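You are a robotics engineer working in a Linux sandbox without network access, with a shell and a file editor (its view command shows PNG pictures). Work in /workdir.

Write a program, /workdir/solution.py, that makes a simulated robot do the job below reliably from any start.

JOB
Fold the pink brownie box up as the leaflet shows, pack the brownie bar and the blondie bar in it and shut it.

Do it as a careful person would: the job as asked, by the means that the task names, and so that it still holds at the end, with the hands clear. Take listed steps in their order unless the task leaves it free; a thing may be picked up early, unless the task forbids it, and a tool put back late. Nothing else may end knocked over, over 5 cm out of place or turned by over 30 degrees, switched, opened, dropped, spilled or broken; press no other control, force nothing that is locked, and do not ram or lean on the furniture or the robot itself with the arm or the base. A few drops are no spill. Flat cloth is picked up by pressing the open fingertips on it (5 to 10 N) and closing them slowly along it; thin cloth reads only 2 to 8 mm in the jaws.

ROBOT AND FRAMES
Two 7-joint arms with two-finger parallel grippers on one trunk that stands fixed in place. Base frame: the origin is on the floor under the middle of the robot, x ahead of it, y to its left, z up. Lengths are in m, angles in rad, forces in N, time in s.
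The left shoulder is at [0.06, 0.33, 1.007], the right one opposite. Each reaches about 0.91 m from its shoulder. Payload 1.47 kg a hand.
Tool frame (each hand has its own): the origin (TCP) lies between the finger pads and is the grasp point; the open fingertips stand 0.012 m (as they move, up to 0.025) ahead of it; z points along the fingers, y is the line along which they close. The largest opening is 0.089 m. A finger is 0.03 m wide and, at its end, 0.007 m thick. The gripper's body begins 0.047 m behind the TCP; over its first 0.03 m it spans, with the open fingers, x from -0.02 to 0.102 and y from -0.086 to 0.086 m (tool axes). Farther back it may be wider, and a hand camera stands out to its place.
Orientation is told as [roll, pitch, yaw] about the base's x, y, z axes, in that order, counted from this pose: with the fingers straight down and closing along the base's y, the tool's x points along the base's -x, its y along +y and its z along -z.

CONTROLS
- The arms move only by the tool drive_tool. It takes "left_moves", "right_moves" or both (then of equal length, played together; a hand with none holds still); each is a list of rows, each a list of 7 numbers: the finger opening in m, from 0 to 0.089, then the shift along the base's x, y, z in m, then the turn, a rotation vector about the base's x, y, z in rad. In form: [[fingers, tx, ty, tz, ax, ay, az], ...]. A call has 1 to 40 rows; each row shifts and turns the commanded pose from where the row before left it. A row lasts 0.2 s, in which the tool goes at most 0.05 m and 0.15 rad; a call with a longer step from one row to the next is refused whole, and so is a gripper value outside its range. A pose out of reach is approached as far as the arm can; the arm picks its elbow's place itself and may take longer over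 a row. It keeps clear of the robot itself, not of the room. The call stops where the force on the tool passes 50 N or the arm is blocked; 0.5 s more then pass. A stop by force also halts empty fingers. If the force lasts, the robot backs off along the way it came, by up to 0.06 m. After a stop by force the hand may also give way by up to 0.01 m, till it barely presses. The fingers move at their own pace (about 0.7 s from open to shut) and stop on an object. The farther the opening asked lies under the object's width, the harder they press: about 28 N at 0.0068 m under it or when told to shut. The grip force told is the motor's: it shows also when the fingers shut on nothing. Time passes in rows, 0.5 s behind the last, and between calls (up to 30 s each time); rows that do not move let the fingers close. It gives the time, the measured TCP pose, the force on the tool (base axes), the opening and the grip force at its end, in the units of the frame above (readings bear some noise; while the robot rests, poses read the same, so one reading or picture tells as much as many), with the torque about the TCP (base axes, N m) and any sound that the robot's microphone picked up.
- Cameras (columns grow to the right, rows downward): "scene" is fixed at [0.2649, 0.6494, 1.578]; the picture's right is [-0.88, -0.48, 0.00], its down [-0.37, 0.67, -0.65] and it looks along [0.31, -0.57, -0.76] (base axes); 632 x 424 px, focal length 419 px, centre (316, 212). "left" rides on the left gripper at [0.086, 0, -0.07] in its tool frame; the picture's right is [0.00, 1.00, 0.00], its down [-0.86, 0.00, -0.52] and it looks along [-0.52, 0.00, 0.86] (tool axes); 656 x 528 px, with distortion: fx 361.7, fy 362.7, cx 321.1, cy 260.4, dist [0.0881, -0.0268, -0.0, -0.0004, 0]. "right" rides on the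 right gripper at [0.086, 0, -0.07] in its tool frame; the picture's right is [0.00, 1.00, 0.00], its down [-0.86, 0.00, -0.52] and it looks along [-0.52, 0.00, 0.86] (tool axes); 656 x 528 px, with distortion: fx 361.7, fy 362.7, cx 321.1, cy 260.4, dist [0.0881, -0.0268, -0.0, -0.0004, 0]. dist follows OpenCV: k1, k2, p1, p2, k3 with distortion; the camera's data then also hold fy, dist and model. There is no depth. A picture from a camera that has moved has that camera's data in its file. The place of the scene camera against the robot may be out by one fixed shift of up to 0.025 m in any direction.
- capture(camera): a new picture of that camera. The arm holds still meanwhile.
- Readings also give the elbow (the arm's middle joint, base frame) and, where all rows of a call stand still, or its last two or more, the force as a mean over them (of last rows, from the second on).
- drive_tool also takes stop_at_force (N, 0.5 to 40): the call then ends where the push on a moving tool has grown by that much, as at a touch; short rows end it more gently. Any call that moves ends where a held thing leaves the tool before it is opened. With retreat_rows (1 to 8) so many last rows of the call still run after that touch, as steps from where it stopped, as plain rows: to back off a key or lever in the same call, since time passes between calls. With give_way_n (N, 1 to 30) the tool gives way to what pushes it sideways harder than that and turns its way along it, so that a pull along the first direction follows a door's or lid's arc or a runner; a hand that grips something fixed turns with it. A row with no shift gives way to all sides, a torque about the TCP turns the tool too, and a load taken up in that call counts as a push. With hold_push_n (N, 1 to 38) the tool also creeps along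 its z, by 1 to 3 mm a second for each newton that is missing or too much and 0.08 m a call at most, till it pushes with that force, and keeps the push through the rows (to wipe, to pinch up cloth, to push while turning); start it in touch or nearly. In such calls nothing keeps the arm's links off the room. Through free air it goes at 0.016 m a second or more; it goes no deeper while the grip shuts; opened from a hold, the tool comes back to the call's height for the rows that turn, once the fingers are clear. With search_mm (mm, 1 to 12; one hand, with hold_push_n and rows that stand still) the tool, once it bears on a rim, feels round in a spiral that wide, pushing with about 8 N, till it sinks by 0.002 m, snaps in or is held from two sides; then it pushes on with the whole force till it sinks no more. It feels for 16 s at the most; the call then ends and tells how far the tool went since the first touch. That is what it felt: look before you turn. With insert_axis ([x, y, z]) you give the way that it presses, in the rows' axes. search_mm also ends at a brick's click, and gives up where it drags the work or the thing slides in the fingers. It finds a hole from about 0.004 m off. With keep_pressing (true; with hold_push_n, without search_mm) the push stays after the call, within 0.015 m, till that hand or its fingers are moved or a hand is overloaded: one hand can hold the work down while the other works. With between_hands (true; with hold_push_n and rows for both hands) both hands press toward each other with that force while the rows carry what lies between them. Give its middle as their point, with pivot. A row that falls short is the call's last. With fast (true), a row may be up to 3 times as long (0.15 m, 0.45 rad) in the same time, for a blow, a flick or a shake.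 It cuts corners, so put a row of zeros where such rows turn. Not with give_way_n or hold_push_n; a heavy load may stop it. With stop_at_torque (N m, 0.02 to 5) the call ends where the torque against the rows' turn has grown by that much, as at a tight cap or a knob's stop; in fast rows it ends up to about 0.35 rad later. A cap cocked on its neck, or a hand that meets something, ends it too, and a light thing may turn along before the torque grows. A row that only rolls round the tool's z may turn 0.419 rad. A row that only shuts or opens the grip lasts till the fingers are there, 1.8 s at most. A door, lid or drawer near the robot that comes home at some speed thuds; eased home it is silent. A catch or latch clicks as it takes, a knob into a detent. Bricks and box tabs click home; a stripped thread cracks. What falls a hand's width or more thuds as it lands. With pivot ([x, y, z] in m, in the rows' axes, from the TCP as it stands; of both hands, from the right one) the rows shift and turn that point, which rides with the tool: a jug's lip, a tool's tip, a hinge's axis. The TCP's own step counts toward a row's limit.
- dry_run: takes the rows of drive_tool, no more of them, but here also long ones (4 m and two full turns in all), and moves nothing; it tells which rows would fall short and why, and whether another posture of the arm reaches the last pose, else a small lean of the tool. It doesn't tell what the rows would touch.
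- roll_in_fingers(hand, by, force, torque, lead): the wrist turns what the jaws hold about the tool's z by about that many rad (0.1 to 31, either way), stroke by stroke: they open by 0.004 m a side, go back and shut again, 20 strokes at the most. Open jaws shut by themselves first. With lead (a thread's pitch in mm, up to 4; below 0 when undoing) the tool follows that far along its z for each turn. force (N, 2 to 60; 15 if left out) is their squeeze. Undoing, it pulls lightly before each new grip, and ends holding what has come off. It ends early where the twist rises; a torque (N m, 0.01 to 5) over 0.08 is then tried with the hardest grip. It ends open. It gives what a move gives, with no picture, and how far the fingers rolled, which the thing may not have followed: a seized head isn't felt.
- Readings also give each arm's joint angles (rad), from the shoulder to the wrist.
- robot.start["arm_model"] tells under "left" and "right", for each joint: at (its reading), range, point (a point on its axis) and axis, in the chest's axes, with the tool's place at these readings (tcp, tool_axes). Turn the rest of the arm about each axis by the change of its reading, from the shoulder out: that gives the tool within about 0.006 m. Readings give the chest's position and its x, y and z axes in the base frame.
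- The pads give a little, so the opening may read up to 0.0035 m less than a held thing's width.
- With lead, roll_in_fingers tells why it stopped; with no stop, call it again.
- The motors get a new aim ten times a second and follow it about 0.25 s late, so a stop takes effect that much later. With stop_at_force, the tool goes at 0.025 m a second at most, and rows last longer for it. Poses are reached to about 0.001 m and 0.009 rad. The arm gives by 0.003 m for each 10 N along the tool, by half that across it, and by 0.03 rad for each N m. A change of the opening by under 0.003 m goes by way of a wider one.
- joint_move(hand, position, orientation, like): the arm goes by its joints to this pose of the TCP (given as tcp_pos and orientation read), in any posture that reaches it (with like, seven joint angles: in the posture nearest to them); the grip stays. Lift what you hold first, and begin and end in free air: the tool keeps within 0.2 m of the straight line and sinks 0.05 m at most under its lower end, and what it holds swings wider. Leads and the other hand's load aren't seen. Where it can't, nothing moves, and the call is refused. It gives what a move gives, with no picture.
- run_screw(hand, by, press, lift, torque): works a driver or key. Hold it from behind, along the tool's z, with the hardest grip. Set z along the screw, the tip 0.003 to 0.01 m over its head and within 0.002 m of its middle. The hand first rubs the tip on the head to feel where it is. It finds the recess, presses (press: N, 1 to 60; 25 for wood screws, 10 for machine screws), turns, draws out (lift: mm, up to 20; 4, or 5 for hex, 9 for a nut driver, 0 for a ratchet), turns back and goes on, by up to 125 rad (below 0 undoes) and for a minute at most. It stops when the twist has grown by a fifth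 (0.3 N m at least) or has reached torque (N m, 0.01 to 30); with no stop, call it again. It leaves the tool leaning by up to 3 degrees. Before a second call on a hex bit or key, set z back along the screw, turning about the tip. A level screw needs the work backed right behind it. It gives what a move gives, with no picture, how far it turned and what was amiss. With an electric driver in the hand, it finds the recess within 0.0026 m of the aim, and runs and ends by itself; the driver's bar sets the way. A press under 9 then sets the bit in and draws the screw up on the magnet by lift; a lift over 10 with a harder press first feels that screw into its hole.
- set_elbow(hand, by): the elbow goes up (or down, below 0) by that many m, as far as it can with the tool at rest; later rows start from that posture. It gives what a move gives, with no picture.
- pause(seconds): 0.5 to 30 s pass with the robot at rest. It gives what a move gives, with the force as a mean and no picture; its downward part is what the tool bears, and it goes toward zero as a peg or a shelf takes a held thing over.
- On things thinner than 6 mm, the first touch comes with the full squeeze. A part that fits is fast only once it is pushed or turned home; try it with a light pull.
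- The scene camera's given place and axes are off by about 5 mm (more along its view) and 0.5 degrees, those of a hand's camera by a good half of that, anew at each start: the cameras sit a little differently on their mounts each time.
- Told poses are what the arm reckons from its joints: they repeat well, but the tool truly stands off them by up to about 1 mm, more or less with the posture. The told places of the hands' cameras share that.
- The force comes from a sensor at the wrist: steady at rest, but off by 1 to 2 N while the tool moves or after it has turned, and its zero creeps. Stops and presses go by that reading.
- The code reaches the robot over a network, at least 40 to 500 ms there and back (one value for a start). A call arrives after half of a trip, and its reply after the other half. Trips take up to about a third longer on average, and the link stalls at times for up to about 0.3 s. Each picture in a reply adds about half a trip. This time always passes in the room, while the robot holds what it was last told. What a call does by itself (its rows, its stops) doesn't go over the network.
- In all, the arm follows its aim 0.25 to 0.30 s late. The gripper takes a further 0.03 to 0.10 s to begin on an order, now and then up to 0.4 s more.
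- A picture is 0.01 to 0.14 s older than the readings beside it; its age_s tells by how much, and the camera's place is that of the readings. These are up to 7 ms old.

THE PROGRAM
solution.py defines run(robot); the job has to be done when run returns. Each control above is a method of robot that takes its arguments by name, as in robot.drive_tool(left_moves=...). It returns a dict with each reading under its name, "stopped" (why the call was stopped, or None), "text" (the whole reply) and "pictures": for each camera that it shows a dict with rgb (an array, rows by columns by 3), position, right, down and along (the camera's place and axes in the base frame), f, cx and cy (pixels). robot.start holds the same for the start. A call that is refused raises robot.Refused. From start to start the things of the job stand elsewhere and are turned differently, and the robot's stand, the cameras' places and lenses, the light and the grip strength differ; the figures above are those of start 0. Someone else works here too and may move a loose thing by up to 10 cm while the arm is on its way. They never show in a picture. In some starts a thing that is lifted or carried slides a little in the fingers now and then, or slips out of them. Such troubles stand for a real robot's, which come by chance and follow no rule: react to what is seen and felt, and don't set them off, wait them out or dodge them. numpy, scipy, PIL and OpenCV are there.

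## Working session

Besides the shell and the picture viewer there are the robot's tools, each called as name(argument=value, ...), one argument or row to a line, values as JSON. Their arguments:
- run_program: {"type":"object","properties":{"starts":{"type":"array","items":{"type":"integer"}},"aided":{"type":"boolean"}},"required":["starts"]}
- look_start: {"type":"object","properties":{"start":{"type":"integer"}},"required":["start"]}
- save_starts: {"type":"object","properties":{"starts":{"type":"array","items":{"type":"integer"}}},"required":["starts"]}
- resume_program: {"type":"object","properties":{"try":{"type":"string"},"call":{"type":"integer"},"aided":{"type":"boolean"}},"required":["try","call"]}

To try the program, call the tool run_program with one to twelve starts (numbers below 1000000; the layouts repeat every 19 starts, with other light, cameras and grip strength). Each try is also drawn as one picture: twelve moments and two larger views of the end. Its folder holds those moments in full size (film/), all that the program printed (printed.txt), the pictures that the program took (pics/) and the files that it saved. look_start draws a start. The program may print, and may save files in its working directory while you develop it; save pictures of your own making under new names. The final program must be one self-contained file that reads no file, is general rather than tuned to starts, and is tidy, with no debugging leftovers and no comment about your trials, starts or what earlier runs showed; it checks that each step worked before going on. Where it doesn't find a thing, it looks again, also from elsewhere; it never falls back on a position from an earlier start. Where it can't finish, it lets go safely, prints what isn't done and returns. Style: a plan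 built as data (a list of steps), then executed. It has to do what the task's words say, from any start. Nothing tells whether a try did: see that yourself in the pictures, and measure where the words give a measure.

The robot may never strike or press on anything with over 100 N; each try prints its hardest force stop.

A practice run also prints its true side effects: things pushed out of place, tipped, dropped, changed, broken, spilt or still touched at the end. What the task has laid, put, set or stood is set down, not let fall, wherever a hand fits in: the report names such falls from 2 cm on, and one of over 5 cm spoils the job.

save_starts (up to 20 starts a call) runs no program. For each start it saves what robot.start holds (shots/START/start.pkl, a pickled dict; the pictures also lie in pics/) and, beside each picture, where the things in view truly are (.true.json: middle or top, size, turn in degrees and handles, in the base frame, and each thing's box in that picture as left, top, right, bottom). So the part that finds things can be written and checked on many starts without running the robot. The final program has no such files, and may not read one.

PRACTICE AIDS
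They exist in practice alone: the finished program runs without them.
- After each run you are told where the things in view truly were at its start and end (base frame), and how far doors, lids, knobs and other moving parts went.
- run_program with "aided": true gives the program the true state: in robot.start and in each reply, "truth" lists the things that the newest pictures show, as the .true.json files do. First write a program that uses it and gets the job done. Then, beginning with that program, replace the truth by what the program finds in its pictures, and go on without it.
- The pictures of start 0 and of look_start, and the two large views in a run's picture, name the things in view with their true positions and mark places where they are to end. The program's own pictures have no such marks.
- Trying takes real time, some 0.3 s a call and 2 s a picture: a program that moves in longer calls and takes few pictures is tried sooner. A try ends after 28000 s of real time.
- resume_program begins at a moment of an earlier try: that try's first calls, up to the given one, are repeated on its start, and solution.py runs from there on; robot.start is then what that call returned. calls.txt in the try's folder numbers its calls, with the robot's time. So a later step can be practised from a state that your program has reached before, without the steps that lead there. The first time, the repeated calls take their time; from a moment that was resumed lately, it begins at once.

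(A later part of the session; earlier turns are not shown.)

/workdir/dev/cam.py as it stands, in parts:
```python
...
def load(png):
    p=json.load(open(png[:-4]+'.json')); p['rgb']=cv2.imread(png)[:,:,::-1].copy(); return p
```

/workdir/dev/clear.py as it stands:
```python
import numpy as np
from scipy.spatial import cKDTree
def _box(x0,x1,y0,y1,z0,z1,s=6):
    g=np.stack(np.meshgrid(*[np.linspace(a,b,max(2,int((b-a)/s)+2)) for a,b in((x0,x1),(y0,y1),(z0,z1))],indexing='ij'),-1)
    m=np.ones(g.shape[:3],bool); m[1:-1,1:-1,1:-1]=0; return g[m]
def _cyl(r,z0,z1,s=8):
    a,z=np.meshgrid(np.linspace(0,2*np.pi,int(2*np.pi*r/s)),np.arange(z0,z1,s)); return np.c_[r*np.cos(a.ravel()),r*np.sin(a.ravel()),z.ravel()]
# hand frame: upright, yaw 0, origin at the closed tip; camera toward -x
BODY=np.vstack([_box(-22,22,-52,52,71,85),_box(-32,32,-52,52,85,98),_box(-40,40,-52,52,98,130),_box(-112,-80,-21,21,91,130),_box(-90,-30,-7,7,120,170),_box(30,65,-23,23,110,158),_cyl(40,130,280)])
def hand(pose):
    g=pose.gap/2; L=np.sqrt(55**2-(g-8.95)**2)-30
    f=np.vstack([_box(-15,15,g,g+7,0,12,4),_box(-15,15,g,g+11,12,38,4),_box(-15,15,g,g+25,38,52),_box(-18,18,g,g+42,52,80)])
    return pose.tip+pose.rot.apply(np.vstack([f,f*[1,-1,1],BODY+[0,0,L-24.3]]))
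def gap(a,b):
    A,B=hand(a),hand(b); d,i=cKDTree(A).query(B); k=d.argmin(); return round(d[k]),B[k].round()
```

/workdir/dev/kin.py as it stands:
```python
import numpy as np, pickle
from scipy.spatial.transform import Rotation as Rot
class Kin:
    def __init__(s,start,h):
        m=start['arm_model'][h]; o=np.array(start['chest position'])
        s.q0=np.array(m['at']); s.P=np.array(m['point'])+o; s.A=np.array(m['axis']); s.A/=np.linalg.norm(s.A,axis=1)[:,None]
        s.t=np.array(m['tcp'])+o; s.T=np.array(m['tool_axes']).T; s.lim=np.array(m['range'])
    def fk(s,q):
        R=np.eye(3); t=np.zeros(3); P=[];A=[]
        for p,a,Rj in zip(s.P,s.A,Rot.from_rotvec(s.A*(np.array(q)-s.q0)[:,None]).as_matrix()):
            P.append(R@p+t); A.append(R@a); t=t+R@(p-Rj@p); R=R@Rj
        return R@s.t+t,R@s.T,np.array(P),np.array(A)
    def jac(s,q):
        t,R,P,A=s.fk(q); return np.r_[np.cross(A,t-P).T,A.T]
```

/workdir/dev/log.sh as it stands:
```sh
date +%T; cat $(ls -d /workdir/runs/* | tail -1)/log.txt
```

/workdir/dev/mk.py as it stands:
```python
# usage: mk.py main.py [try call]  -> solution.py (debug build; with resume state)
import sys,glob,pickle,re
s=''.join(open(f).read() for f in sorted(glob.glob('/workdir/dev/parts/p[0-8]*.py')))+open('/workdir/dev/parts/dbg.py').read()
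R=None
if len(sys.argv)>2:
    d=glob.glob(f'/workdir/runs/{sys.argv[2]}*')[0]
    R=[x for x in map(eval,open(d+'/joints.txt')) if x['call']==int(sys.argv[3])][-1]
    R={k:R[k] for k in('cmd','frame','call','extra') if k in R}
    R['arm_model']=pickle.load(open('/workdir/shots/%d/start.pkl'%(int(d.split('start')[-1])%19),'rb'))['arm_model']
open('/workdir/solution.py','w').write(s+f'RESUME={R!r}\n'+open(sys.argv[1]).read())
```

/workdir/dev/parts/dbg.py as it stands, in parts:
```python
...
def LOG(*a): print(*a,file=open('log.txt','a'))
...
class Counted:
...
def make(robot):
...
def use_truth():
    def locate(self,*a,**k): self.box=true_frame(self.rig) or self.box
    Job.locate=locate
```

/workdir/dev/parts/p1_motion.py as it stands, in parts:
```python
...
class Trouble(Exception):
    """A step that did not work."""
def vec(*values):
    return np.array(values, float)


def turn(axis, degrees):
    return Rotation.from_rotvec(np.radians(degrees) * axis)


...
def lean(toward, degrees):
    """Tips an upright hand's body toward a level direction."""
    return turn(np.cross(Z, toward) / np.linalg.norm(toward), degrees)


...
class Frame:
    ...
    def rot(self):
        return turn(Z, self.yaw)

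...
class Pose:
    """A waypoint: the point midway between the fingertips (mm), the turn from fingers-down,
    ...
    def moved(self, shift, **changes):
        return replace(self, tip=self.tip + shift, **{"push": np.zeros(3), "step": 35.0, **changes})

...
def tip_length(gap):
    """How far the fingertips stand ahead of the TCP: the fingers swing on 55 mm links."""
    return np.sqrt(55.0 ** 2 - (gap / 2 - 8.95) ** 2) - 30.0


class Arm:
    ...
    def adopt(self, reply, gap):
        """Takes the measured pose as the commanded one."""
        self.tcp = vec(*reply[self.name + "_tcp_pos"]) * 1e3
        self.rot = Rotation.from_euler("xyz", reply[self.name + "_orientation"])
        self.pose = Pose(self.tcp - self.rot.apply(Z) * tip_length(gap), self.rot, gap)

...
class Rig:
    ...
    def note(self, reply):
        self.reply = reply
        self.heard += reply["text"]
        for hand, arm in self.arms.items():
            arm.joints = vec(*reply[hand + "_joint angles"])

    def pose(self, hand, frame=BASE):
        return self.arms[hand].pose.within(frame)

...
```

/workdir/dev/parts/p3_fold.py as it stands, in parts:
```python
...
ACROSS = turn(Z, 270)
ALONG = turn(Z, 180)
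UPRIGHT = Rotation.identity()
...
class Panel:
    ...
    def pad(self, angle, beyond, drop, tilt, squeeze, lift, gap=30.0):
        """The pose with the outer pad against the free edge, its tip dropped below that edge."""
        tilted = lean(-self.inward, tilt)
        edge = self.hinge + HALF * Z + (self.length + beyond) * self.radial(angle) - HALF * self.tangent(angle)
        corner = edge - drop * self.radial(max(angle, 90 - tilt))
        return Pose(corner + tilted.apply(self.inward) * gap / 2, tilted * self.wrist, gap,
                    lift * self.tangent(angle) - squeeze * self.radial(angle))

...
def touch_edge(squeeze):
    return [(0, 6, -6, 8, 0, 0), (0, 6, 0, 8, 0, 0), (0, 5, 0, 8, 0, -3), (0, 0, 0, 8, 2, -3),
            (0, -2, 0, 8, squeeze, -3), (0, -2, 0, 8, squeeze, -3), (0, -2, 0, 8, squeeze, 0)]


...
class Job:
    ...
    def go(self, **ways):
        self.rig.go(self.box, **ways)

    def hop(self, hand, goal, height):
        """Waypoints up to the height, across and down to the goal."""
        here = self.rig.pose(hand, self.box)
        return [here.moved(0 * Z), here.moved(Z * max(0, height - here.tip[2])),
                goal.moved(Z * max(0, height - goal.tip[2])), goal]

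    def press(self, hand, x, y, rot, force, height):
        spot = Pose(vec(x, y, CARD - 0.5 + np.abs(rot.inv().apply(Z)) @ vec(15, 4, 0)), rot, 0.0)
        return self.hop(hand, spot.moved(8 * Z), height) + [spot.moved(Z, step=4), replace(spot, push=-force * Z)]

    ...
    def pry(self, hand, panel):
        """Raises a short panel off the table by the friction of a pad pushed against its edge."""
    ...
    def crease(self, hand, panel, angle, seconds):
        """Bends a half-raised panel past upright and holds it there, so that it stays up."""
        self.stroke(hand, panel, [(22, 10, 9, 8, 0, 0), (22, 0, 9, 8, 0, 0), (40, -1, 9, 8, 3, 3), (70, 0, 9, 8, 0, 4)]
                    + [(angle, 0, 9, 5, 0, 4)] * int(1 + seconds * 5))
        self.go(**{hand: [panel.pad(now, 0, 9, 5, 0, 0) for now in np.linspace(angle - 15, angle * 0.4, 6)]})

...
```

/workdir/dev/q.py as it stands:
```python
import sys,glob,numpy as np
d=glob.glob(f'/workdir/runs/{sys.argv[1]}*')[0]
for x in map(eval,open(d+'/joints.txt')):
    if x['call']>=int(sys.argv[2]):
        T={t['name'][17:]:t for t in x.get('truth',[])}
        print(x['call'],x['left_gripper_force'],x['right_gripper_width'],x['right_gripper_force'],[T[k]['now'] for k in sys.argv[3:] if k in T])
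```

```bash
cd /workdir; cat > dev/main.py <<'E'
def run(robot):
    use_truth(); job=make(robot); job.locate()
    p=job.rig.pose('right',job.box)
    job.go(right=[p.moved(Z,gap=24)])
    job.go(right=[Pose(vec(0,-78,8),UPRIGHT,24)])
    job.go(right=[Pose(vec(0,-78,65),UPRIGHT,24)])
    job.rig.robot.capture(camera='right')
    job.go(right=[Pose(vec(0,-76,60),UPRIGHT,0)])
    for f in (3,8,14,22,32): job.go(right=[Pose(vec(0,-76,51),UPRIGHT,0,-f*Z,4)])
    job.go(right=[Pose(vec(0,-76,70),UPRIGHT,0)])
    job.go(left=[job.rig.pose('left',job.box).moved(50*Z)]*12)
    job.rig.robot.capture(camera='right')
E
python3 dev/mk.py dev/main.py 030 53; python3 - <<'E'
import pickle
m=pickle.load(open('/workdir/shots/7/start.pkl','rb'))['arm_model']
for h in m:
    print(h); 
    for k,v in (m[h].items() if isinstance(m[h],dict) else []): print(' ',k,v)
E
```

```text
left
  at [1.06744, -0.41713, -0.39532, 2.1005, -0.15848, 1.43012, -2.41746]
  range [[-3.05433, 3.05433], [-2.02458, 2.05949], [-3.05433, 3.05433], [-0.05236, 3.15905], [-3.05433, 3.05433], [-1.65806, 3.10669], [-3.05433, 3.05433]]
  point [[0.06, 0.33, 0.0], [0.06, 0.33, 0.0], [0.0027, 0.434, 0.2679], [0.0418, 0.4049, 0.2875], [0.3117, 0.1821, 0.3156], [0.3117, 0.1821, 0.3156], [0.3687, 0.1316, 0.2187]]
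  axis [[0.0, 0.0, -1.0], [0.876, 0.4824, 0.0], [0.1955, -0.3549, -0.9142], [0.6385, 0.7536, -0.1561], [-0.7411, 0.6568, 0.1393], [0.6633, 0.7484, 0.0003], [-0.0009, 0.0004, 1.0]]
  slides [False, False, False, False, False, False, False]
  tcp [0.3688, 0.1316, 0.0689]
  tool_axes [[-1.0, 0.0009, -0.0009], [0.0009, 1.0, -0.0004], [0.0009, -0.0004, -1.0]]
right
  at [1.4015, -0.5688, -0.82432, 2.13524, -0.41137, 1.42925, -2.41623]
  range [[-3.05433, 3.05433], [-2.02458, 2.05949], [-3.05433, 3.05433], [-0.05236, 3.15905], [-3.05433, 3.05433], [-1.65806, 3.10669], [-3.05433, 3.05433]]
  point [[0.06, -0.33, 0.0], [0.06, -0.33, 0.0], [0.0334, -0.4856, 0.2469], [0.0765, -0.4624, 0.2661], [0.3584, -0.2543, 0.2879], [0.3584, -0.2543, 0.2879], [0.4153, -0.204, 0.1909]]
  axis [[0.0, 0.0, 1.0], [-0.9857, 0.1684, 0.0], [-0.0907, -0.5309, 0.8425], [-0.5652, 0.724, 0.3954], [0.7413, 0.6561, -0.1416], [-0.6628, 0.7488, -0.0004], [-0.0001, -0.0007, -1.0]]
  slides [False, False, False, False, False, False, False]
  tcp [0.4153, -0.2041, 0.0411]
  tool_axes [[-1.0, 0.0008, 0.0001], [0.0008, 1.0, -0.0007], [-0.0001, -0.0007, -1.0]]
```

resume_program(
  try="030_start7",
  call=53,
  aided=true,
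)

```text
start 7: the program crashed; ended at 157 s after 1 calls; force stops 0; side effects: bake box is still touched; bake box inner is still touched; bake box right back ear is still touched; bake box left back ear is still touched; picture: runs/031_start7/film.png
truly, at the start (base frame, m): pink brownie box middle [0.491, 0.127, 0.785], turned -8.0 degrees; brownie bar middle [0.466, -0.186, 0.8], turned 94.0 degrees; pink brownie box inside top [0.492, 0.129, 0.787], turned -8.0 degrees; blondie bar middle [0.376, -0.192, 0.8], turned 94.0 degrees; serving slab middle [0.421, -0.189, 0.787], turned 94.0 degrees; pink brownie box left side middle [0.392, 0.14, 0.785], turned to -0.0 degrees (shut 90.0, open 0.0); pink brownie box left front ear middle [0.377, 0.034, 0.785], turned to -0.0 degrees (shut 90.0, open 0.0); pink brownie box left back ear middle [0.406, 0.245, 0.785], turned to 0.0 degrees (shut 90.0, open 0.0); pink brownie box inner wall middle [0.47, -0.032, 0.785], turned to 0.0 degrees (shut 90.0, open 0.0); pink brownie box front wall middle [0.477, 0.022, 0.785], turned to -0.0 degrees (shut 90.0, open 0.0); pink brownie box wall top middle [0.474, -0.005, 0.785], turned to -0.0 degrees (shut 90.0, open 0.0); pink brownie box back wall middle [0.506, 0.232, 0.785], turned to -0.0 degrees (shut 90.0, open 0.0); pink brownie box left lid wing middle [0.43, 0.346, 0.785], turned to 0.0 degrees (shut 90.0, open 0.0); pink brownie box right side middle [0.591, 0.113, 0.785], turned to -0.0 degrees (shut 90.0, open 0.0); pink brownie box right front ear middle [0.577, 0.007, 0.785], turned to -0.0 degrees (shut 90.0, open 0.0); pink brownie box lid middle [0.519, 0.331, 0.785], turned to 0.0 degrees (shut 90.0, open 0.0)
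truly, at the end (base frame, m): pink brownie box middle [0.492, 0.128, 0.785], turned -7.0 degrees; brownie bar middle [0.466, -0.186, 0.8], turned 94.0 degrees; pink brownie box inside top [0.492, 0.13, 0.787], turned -7.0 degrees; blondie bar middle [0.376, -0.192, 0.8], turned 94.0 degrees; pink brownie box front wall middle [0.482, 0.047, 0.809], turned to 90.4 degrees (shut 90.0, open 0.0); pink brownie box inner wall middle [0.483, 0.054, 0.811], turned to 104.2 degrees (shut 90.0, open 0.0); pink brownie box wall top middle [0.483, 0.051, 0.834], turned to 75.1 degrees (shut 90.0, open 0.0); pink brownie box right front ear middle [0.529, 0.045, 0.808], turned to 89.9 degrees (shut 90.0, open 0.0); pink brownie box left front ear middle [0.437, 0.056, 0.808], turned to 89.9 degrees (shut 90.0, open 0.0); pink brownie box left back ear middle [0.453, 0.213, 0.808], turned to 86.6 degrees (shut 90.0, open 0.0); pink brownie box right back ear middle [0.55, 0.202, 0.808], turned to 86.3 degrees (shut 90.0, open 0.0); pink brownie box back wall middle [0.505, 0.233, 0.785], turned to 0.3 degrees (shut 90.0, open 0.0); pink brownie box right side middle [0.567, 0.119, 0.809], turned to 91.6 degrees (shut 90.0, open 0.0); pink brownie box left side middle [0.417, 0.137, 0.809], turned to 91.6 degrees (shut 90.0, open 0.0); pink brownie box lid middle [0.516, 0.333, 0.785], turned to -0.3 degrees (shut 90.0, open 0.0); pink brownie box left lid wing middle [0.427, 0.347, 0.785], turned to 0.0 degrees (shut 90.0, open 0.0)
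truly, parts that move: pink brownie box left side turns from 90 (shut) to 0 (open) degrees: -0 at the start, -0 to 91.6 on the way, 91.6 at the end; pink brownie box left front ear turns from 90 (shut) to 0 (open) degrees: -0 at the start, -0 to 90 on the way, 89.9 at the end; pink brownie box left back ear turns from 90 (shut) to 0 (open) degrees: 0 at the start, 0 to 87.5 on the way, 86.6 at the end; pink brownie box inner wall turns from 90 (shut) to 0 (open) degrees: 0 at the start, 0 to 111.1 on the way, 104.2 at the end; pink brownie box front wall turns from 90 (shut) to 0 (open) degrees: -0 at the start, -0 to 90.5 on the way, 90.4 at the end; pink brownie box wall top turns from 90 (shut) to 0 (open) degrees: -0 at the start, -0 to 75.1 on the way, 75.1 at the end; pink brownie box back wall turns from 90 (shut) to 0 (open) degrees: -0 at the start, -0 to 0.3 on the way, 0.3 at the end; pink brownie box left lid wing turns from 90 (shut) to 0 (open) degrees: 0 at the start, 0 to 0 on the way, 0 at the end
Traceback (most recent call last):
  File "solution.py", line 411, in run
    job.go(right=[p.moved(Z,gap=24)])
    ~~~~~~^^^^^^^^^^^^^^^^^^^^^^^^^^^
  File "solution.py", line 274, in go
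    self.rig.go(self.box, **ways)
    ~~~~~~~~~~~^^^^^^^^^^^^^^^^^^
  File "solution.py", line 385, in _logged
    try: _go(self,frame,**ways)
         ~~~^^^^^^^^^^^^^^^^^^^
  File "solution.py", line 202, in go
    raise Trouble(stop)
<run_path>.Trouble: a pose is out of reach
```

```bash
cd /workdir; sh dev/log.sh; python3 dev/q.py 031 39 'front wall' 'wall top' 'inner wall' 'left side'
```

```text
23:52:42
156.6 #54 run r[ 0.2 -84.2 5.2]g24 F[-1. -0.1 3.8] box[0. 0.]0.0 LS=92 RS=92 LFE=90 RFE=90 LBE=87 RBE=86 FW=90 WT=75 IW=104 right hand out of reach, approached as far as the arm can: row 2 (row 2: joint 1 at its end (1 is at the shoulder); short by 0.005 m and 0.0 rad)
54 3.4 0.0241 0.1 [90.4, 75.1, 104.2, 91.6]
```

```bash
cd /workdir; cat > dev/main.py <<'E'
def run(robot):
    use_truth(); job=make(robot); job.locate()
    job.go(right=[Pose(vec(0,-78,8),UPRIGHT,24)])
    job.go(right=[Pose(vec(0,-78,65),UPRIGHT,24)])
    r=job.rig.robot.set_elbow(hand='right',by=-0.05); LOG(r['text'][:900]); job.rig.note(r)
    job.rig.robot.capture(camera='right')
    job.go(right=[Pose(vec(0,-76,60),UPRIGHT,0)])
    for f in (3,8,14,22,32): job.go(right=[Pose(vec(0,-76,51),UPRIGHT,0,-f*Z,4)])
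    job.go(right=[Pose(vec(0,-76,70),UPRIGHT,0)])
    job.go(left=[job.rig.pose('left',job.box).moved(50*Z)]*12)
    job.rig.robot.capture(camera='right')
E
python3 dev/mk.py dev/main.py 030 53
```

```text
(no output)
```

resume_program(
  try="030_start7",
  call=53,
  aided=true,
)

```text
start 7: the program ran to its end; ended at 170 s after 14 calls; force stops 0; side effects: none; picture: runs/032_start7/film.png
truly, at the start (base frame, m): pink brownie box middle [0.491, 0.127, 0.785], turned -8.0 degrees; brownie bar middle [0.466, -0.186, 0.8], turned 94.0 degrees; pink brownie box inside top [0.492, 0.129, 0.787], turned -8.0 degrees; blondie bar middle [0.376, -0.192, 0.8], turned 94.0 degrees; serving slab middle [0.421, -0.189, 0.787], turned 94.0 degrees; pink brownie box left side middle [0.392, 0.14, 0.785], turned to -0.0 degrees (shut 90.0, open 0.0); pink brownie box left front ear middle [0.377, 0.034, 0.785], turned to -0.0 degrees (shut 90.0, open 0.0); pink brownie box left back ear middle [0.406, 0.245, 0.785], turned to 0.0 degrees (shut 90.0, open 0.0); pink brownie box inner wall middle [0.47, -0.032, 0.785], turned to 0.0 degrees (shut 90.0, open 0.0); pink brownie box front wall middle [0.477, 0.022, 0.785], turned to -0.0 degrees (shut 90.0, open 0.0); pink brownie box wall top middle [0.474, -0.005, 0.785], turned to -0.0 degrees (shut 90.0, open 0.0); pink brownie box back wall middle [0.506, 0.232, 0.785], turned to -0.0 degrees (shut 90.0, open 0.0); pink brownie box left lid wing middle [0.43, 0.346, 0.785], turned to 0.0 degrees (shut 90.0, open 0.0); pink brownie box right side middle [0.591, 0.113, 0.785], turned to -0.0 degrees (shut 90.0, open 0.0); pink brownie box right front ear middle [0.577, 0.007, 0.785], turned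 to -0.0 degrees (shut 90.0, open 0.0); pink brownie box lid middle [0.519, 0.331, 0.785], turned to 0.0 degrees (shut 90.0, open 0.0)
truly, at the end (base frame, m): pink brownie box middle [0.491, 0.128, 0.785], turned -7.0 degrees; brownie bar middle [0.466, -0.186, 0.8], turned 94.0 degrees; pink brownie box inside top [0.491, 0.13, 0.787], turned -7.0 degrees; blondie bar middle [0.376, -0.192, 0.8], turned 94.0 degrees; pink brownie box wall top middle [0.482, 0.05, 0.833], turned to 90.5 degrees (shut 90.0, open 0.0); pink brownie box inner wall middle [0.482, 0.054, 0.809], turned to 88.6 degrees (shut 90.0, open 0.0); pink brownie box front wall middle [0.482, 0.047, 0.809], turned to 89.4 degrees (shut 90.0, open 0.0); pink brownie box right front ear middle [0.528, 0.045, 0.808], turned to 89.6 degrees (shut 90.0, open 0.0); pink brownie box left front ear middle [0.436, 0.056, 0.808], turned to 89.6 degrees (shut 90.0, open 0.0); pink brownie box left back ear middle [0.452, 0.214, 0.808], turned to 84.7 degrees (shut 90.0, open 0.0); pink brownie box right back ear middle [0.549, 0.203, 0.808], turned to 83.4 degrees (shut 90.0, open 0.0); pink brownie box back wall middle [0.504, 0.233, 0.785], turned to 0.2 degrees (shut 90.0, open 0.0); pink brownie box right side middle [0.566, 0.119, 0.809], turned to 91.6 degrees (shut 90.0, open 0.0); pink brownie box left side middle [0.416, 0.137, 0.809], turned to 91.6 degrees (shut 90.0, open 0.0); pink brownie box lid middle [0.515, 0.333, 0.785], turned to -0.2 degrees (shut 90.0, open 0.0); pink brownie box left lid wing middle [0.426, 0.347, 0.785], turned to 0.0 degrees (shut 90.0, open 0.0)
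truly, parts that move: pink brownie box left side turns from 90 (shut) to 0 (open) degrees: -0 at the start, -0 to 91.6 on the way, 91.6 at the end; pink brownie box left front ear turns from 90 (shut) to 0 (open) degrees: -0 at the start, -0 to 90 on the way, 89.6 at the end; pink brownie box left back ear turns from 90 (shut) to 0 (open) degrees: 0 at the start, 0 to 87.5 on the way, 84.7 at the end; pink brownie box inner wall turns from 90 (shut) to 0 (open) degrees: 0 at the start, 0 to 111.1 on the way, 88.6 at the end; pink brownie box front wall turns from 90 (shut) to 0 (open) degrees: -0 at the start, -0 to 90.5 on the way, 89.4 at the end; pink brownie box wall top turns from 90 (shut) to 0 (open) degrees: -0 at the start, -0 to 90.5 on the way, 90.5 at the end; pink brownie box back wall turns from 90 (shut) to 0 (open) degrees: -0 at the start, -0 to 0.3 on the way, 0.2 at the end; pink brownie box left lid wing turns from 90 (shut) to 0 (open) degrees: 0 at the start, 0 to 0 on the way, 0 at the end
```

```bash
cd /workdir; sh dev/log.sh; python3 dev/q.py 032 39 'front wall' 'wall top' 'inner wall' 'left side'
```

```text
23:54:04
156.6 #54 run r[ 0.1 -78.5 8.2]g24 F[ 0. -0.1 0.2] lF[-5.2 -2.7 9.9] box[0. 0.]0.0 LS=92 RS=92 LFE=90 RFE=90 LBE=87 RBE=86 FW=90 WT=75 IW=104
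157.6 #55 run r[ 0.7 -78.4 64.9]g24 F[ 0.2 -0.2 0.1] lF[-5. -2.8 9.9] box[0. 0.]0.0
t: 158.7
left_tcp_pos: [0.5006, 0.2071, 0.8369]
left_orientation: [0.009, 0.003, -1.697]
left_wrist_force: [-5.2, -2.1, 9.7]
left_ft_torque: [0.31, -0.8, 0.02]
left_gripper_width: 0.0795
left_gripper_force: 3.0
left_joint angles: [-0.374, 0.187, 0.653, 2.269, -0.18, 0.723, 1.852]
left_elbow: [0.1609, 0.3351, 1.2869]
right_tcp_pos: [0.483, 0.0502, 0.8736]
right_orientation: [0.0, -0.002, -0.119]
right_wrist_force: [0.2, -0.2, 0.1]
right_ft_torque: [0.01, 0.03, -0.01]
right_gripper_width: 0.0241
right_gripper_force: 0.1
right_joint angles: [2.916, -1.51, -1.337, 1.656, -1.489, 1.798, -1.576]
right_elbow: [0.3561, -0.345, 1.0369]
chest position: [-0.0002, -0.0001, 1.007]
chest axes: [[1.0, 0.0, 0.0002], [0.0, 1.0, 0.0001], [-0.0002, -0.0001, 1.0]]
160.2 #58 run r[ 0.4 -76.4 59.1]g0 F[-0.1 -0.1 0.1] lF[-4.9 -2.8 9.7] box[0. 0.]0.0
161.5 #59 run r[ -0. -76.1 51.7]g0 F[0.2 0.9 4.6] lF[-4.8 -2.6 9.8] box[0. 0.]0.0
162.3 #60 run r[ -0.2 -76.1 51. ]g0 F[-0.1 1.7 8.2] lF[-4.8 -2.9 9.9] box[0. 0.]0.0 WT=80 IW=99 heard: click, click
163.2 #61 run r[ -0.2 -76.2 50.9]g0 F[-0.6 -0.3 13.7] lF[-4.7 -2.7 9.7] box[0. 0.]0.0
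164.0 #62 run r[ -0.3 -76. 50.7]g0 F[-0.1 0.3 20.3] lF[-4.7 -2.6 9.5] box[0. 0.]0.0
164.9 #63 run r[ -0.2 -75.7 50. ]g0 F[ 1.2 0.9 27.6] lF[-4.7 -2.7 9.4] box[0. 0.]0.0 WT=90 IW=89
166.3 #64 run r[ 0. -76.2 69.8]g0 F[-0.1 -0.2 0. ] lF[-4.7 -2.8 9.7] box[0. 0.]0.0
170.1 #66 run l[-2.1 79.6 85.1]g76 F[-4.5 -2.9 -0.2] box[-0.8 -0.1]0.2 LBE=85 RBE=83
54 3.9 0.0241 0.1 [90.4, 75.1, 103.8, 91.6]
55 2.9 0.0241 0.0 [90.3, 75.1, 103.8, 91.6]
58 3.3 0.0 19.8 [90.2, 75.1, 103.8, 91.6]
59 2.9 0.0 20.1 [90.1, 76.6, 102.3, 91.6]
60 3.6 0.0 18.5 [89.9, 80.4, 98.6, 91.6]
61 3.2 0.0 19.0 [89.8, 80.4, 98.6, 91.6]
62 3.3 0.0 19.3 [89.8, 81.7, 97.3, 91.6]
63 3.1 0.0 18.8 [89.9, 90.0, 89.2, 91.6]
64 3.4 0.0 19.4 [89.4, 90.5, 88.6, 91.6]
66 0.1 0.0 19.8 [89.4, 90.5, 88.6, 91.6]
```

```bash
cd /workdir
python3 - <<'E'
import sys; sys.path.insert(0,'dev')
from kin import *
np.set_printoptions(precision=2,suppress=True,linewidth=200)
st=pickle.load(open('shots/7/start.pkl','rb'))
def swivel(k,q):
    t,R,P,A=k.fk(q); w=P[4]-P[0]; d=np.linalg.norm(w); w/=d; e=P[3]-P[0]; up=np.array([0,0,1.])-w*w[2]; up/=np.linalg.norm(up); s=np.cross(up,w)
    return np.degrees(np.arctan2(e@s,e@up)),d,P[4]
for h in('right','left'):
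  k=Kin(st,h); print(h,swivel(k,k.q0)); last=k.q0
  for r in('018','019','030','032') if h=='right' else ('018','019'):
    import glob
    for x in map(eval,open(glob.glob(f'runs/{r}*/joints.txt')[0])):
        q=np.array(x[h+'_joint angles'])
        if np.abs(q-last).max()>.25 and (r!='019' or x['call']<22): s=swivel(k,q); print(r,x['call'],q,'sw %.0f d %.2f'%s[:2],s[2]); last=q
E
```

```text
right (np.float64(-32.77017486146353), np.float64(0.4214966903784655), array([ 0.36, -0.25,  1.29]))
018 2 [ 3.04 -0.75 -2.33  1.96 -0.31  0.28 -2.27] sw -30 d 0.46 [ 0.45 -0.08  0.99]
018 21 [ 2.96 -0.59 -2.06  1.79 -0.57  1.11 -1.93] sw -31 d 0.50 [ 0.44 -0.04  1.14]
018 22 [ 2.85 -0.91 -2.1   1.65 -0.73  0.94 -2.2 ] sw -43 d 0.53 [ 0.54 -0.11  1.06]
018 25 [ 2.5  -0.52 -1.75  2.4  -0.66  0.59 -1.89] sw -29 d 0.35 [ 0.34 -0.12  1.06]
018 26 [ 2.84 -0.67 -2.    2.08 -0.71  0.72 -1.89] sw -35 d 0.44 [ 0.4  -0.06  1.06]
018 27 [ 2.52 -0.55 -1.74  2.2  -0.58  0.76 -2.01] sw -32 d 0.40 [ 0.39 -0.11  1.1 ]
018 32 [ 2.92 -0.68 -1.97  1.78 -0.64  1.08 -1.98] sw -37 d 0.50 [ 0.45 -0.04  1.14]
018 33 [ 2.33 -0.73 -1.77  2.24 -0.59  0.59 -2.23] sw -41 d 0.40 [ 0.43 -0.19  1.06]
018 37 [ 2.66 -0.72 -1.9   2.05 -0.64  0.68 -2.07] sw -39 d 0.44 [ 0.44 -0.11  1.08]
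018 40 [ 2.98 -0.75 -2.08  1.82 -0.74  0.98 -1.93] sw -37 d 0.49 [ 0.45 -0.04  1.08]
019 15 [ 3.   -0.71 -2.27  2.04 -0.52  0.35 -2.04] sw -30 d 0.45 [ 0.43 -0.08  1.  ]
019 21 [ 2.95 -0.59 -2.06  1.79 -0.58  1.11 -1.92] sw -31 d 0.50 [ 0.44 -0.04  1.14]
030 51 [ 2.89 -1.2  -1.73  1.72 -1.23  1.37 -1.62] sw -68 d 0.51 [ 0.47 -0.02  1.06]
030 53 [ 3.03 -1.34 -1.63  1.55 -1.35  1.68 -1.6 ] sw -78 d 0.55 [0.48 0.02 1.07]
032 58 [ 2.92 -1.51 -1.35  1.66 -1.5   1.79 -1.57] sw -96 d 0.53 [ 0.47 -0.02  1.11]
left (np.float64(13.276587143904772), np.float64(0.42991936453246676), array([0.31, 0.18, 1.32]))
018 1 [ 0.19 -0.39  0.15  2.3   0.06  1.23  1.75] sw -4 d 0.38 [0.33 0.22 1.25]
018 2 [ 0.22 -0.16  0.29  2.75 -0.02  0.41  1.97] sw -3 d 0.26 [0.28 0.21 1.05]
018 6 [ 0.1   0.04  0.33  2.43 -0.07  0.59  1.92] sw 1 d 0.35 [0.37 0.19 1.08]
018 7 [-0.03 -0.27  0.53  2.88 -0.24  0.1   2.19] sw -8 d 0.22 [0.25 0.23 1.04]
018 8 [ 0.15  0.67  0.24  1.54 -0.14  1.1   1.86] sw 9 d 0.55 [0.58 0.16 1.07]
018 10 [ 0.17  0.78  0.23  1.25 -0.1   1.4   1.82] sw 9 d 0.59 [0.62 0.15 1.1 ]
018 12 [ 0.15  0.35  0.24  1.98 -0.07  0.9   1.87] sw 5 d 0.46 [0.48 0.17 1.09]
018 13 [ 0.19  0.83  0.21  1.18 -0.06  1.57  1.82] sw 9 d 0.60 [0.63 0.15 1.1 ]
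018 15 [-0.12  0.46  0.26  1.87  0.12  0.83  1.47] sw 7 d 0.48 [0.54 0.28 1.07]
018 18 [-0.14 -0.15  0.26  2.63  0.39  0.7   1.25] sw -2 d 0.29 [0.34 0.29 1.08]
018 21 [-0.04  0.22  0.33  2.3   0.32  0.61  1.46] sw 4 d 0.38 [0.42 0.23 1.05]
019 15 [-0.35  0.54  0.5   1.83 -0.06  0.84  0.01] sw 15 d 0.49 [0.55 0.3  1.07]
019 16 [-0.32  0.36  0.57  2.11  0.02  0.7   0.08] sw 11 d 0.43 [0.48 0.25 1.06]
019 18 [-0.48 -0.17  0.58  2.66  0.49  0.69 -0.42] sw -6 d 0.28 [0.33 0.3  1.07]
019 19 [-0.4   0.07  0.66  2.46  0.29  0.62 -0.1 ] sw 2 d 0.34 [0.38 0.25 1.07]
019 21 [-0.43  0.27  0.71  2.31  0.13  0.58  1.59] sw 10 d 0.38 [0.42 0.24 1.05]
```

```bash
cd /workdir; python3 - <<'E'
s=open('dev/parts/p1_motion.py').read()
s+='''
    def swing(self, hand, pose, like):
        """Goes by the joints to a pose in free air, in the posture nearest to the given one."""
        arm = self.arms[hand]
        tcp = pose.tip + pose.rot.apply(Z) * tip_length(arm.pose.gap)
        self.note(self.robot.joint_move(hand=hand, position=(tcp / 1e3).tolist(),
                                        orientation=pose.rot.as_euler("xyz").tolist(), like=list(like)))
        arm.adopt(self.reply, arm.pose.gap)
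        if self.reply["stopped"]:
            raise Trouble(self.reply["stopped"])
        arm.tcp, arm.rot, arm.pose = tcp, pose.rot, replace(pose, gap=arm.pose.gap)
'''
open('dev/parts/p1_motion.py','w').write(s)
s=open('dev/parts/p3_fold.py').read()
s+='''
    def fold_lid_panel(self, panel, spot, angle):
        self.go(right=self.press("right", *spot, turn(Z, -25) * lean(-Y, 30), 28, 75),
                left=self.hop("left", panel.pad(*touch_edge(0)[0]), 70))
        self.locate()
        self.pry("left", panel)
        self.locate()
        self.crease("left", panel, angle, 2)
'''
open('dev/parts/p3_fold.py','w').write(s)
E
cat > /tmp/t.py <<'E'
import sys; sys.path.insert(0,'/workdir/dev')
exec(open('/workdir/dev/parts/p1_motion.py').read()+open('/workdir/dev/parts/p3_fold.py').read())
from clear import *
from clear import _box
tray=cKDTree(np.vstack([_box(-78,78,76,86,0,46,3),_box(-78,-74,-83,81,0,48,3),_box(74,78,-83,81,0,48,3),_box(-78,78,-83,-73,0,51,3)]))
wing={s:cKDTree(_box(s*76-5,s*76+5,160,276,0,40,3)) for s in(-1,1)}
Ps={'near':Panel(vec(-71.8,235,0),X,37.7,ACROSS),'far':Panel(vec(71.8,235,0),-X,37.7,ACROSS),'flap':Panel(vec(0,282.3,0),-Y,39.2,ALONG)}
for yaw,ln in((0,30),(-25,30),(-40,30),(-25,38),(-40,38)):
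 for n,spots in(('near',((35,190),(35,175))),('far',((-10,185),(0,170))),('flap',((0,195),(0,180)))):
  for sp in spots:
    R=Pose(vec(*sp,4),turn(Z,yaw)*lean(-Y,ln),0); H=hand(R)
    print(yaw,ln,n,sp,[gap(R,Ps[n].pad(a,0,9*(a>0),8,0,0))[0] for a in(0,90,150)],'tray %.0f wing %.0f'%(tray.query(H)[0].min(),wing[-1].query(H)[0].min()))
print('side',[gap(Pose(vec(-35*s,-22,4),lean(-Y,30),0),Panel(vec(76*s,22,0),-s*X,46,ACROSS).pad(135,0,9,5,0,0)) for s in(-1,1)])
E
python3 /tmp/t.py
```

```text
0 30 near (35, 190) [20, 24, 12] tray 17 wing 45
0 30 near (35, 175) [32, 35, 22] tray 4 wing 52
0 30 far (-10, 185) [31, 22, 2] tray 13 wing 44
0 30 far (0, 170) [34, 21, 11] tray 1 wing 55
0 30 flap (0, 195) [53, 15, 1] tray 21 wing 42
0 30 flap (0, 180) [68, 30, 5] tray 9 wing 50
-25 30 near (35, 190) [1, 3, 1] tray 13 wing 32
-25 30 near (35, 175) [1, 13, 2] tray 3 wing 32
-25 30 far (-10, 185) [43, 28, 13] tray 8 wing 27
-25 30 far (0, 170) [44, 37, 21] tray 1 wing 40
-25 30 flap (0, 195) [46, 7, 0] tray 17 wing 29
-25 30 flap (0, 180) [61, 22, 1] tray 6 wing 37
-40 30 near (35, 190) [0, 0, 0] tray 17 wing 32
-40 30 near (35, 175) [1, 0, 1] tray 6 wing 32
-40 30 far (-10, 185) [49, 27, 12] tray 13 wing 13
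-40 30 far (0, 170) [49, 32, 20] tray 5 wing 29
-40 30 flap (0, 195) [44, 4, 0] tray 20 wing 11
-40 30 flap (0, 180) [59, 18, 1] tray 9 wing 22
-25 38 near (35, 190) [1, 16, 6] tray 1 wing 23
-25 38 near (35, 175) [3, 20, 13] tray 0 wing 25
-25 38 far (-10, 185) [55, 40, 26] tray 1 wing 26
-25 38 far (0, 170) [55, 49, 35] tray 1 wing 38
-25 38 flap (0, 195) [55, 18, 1] tray 3 wing 26
-25 38 flap (0, 180) [70, 33, 8] tray 1 wing 34
-40 38 near (35, 190) [1, 1, 1] tray 3 wing 23
-40 38 near (35, 175) [1, 3, 1] tray 1 wing 23
-40 38 far (-10, 185) [60, 40, 22] tray 3 wing 11
-40 38 far (0, 170) [60, 45, 31] tray 1 wing 28
-40 38 flap (0, 195) [51, 13, 1] tray 7 wing 10
-40 38 flap (0, 180) [66, 28, 3] tray 1 wing 20
side [(15, array([ -4., -18., 131.])), (15, array([  4., -18., 131.]))]
```

```bash
cd /workdir; ls; ls dev dev/parts
```

```text
dev
m.png
m2.png
pics
runs
shots
solution.py
start0
dev:
base0.py
base1.py
cam.py
clear.py
fitk.py
kin.py
log.sh
main.py
maps.py
mk.py
mont.py
ortho.py
parts
q.py

dev/parts:
dbg.py
p1_motion.py
p3_fold.py
```

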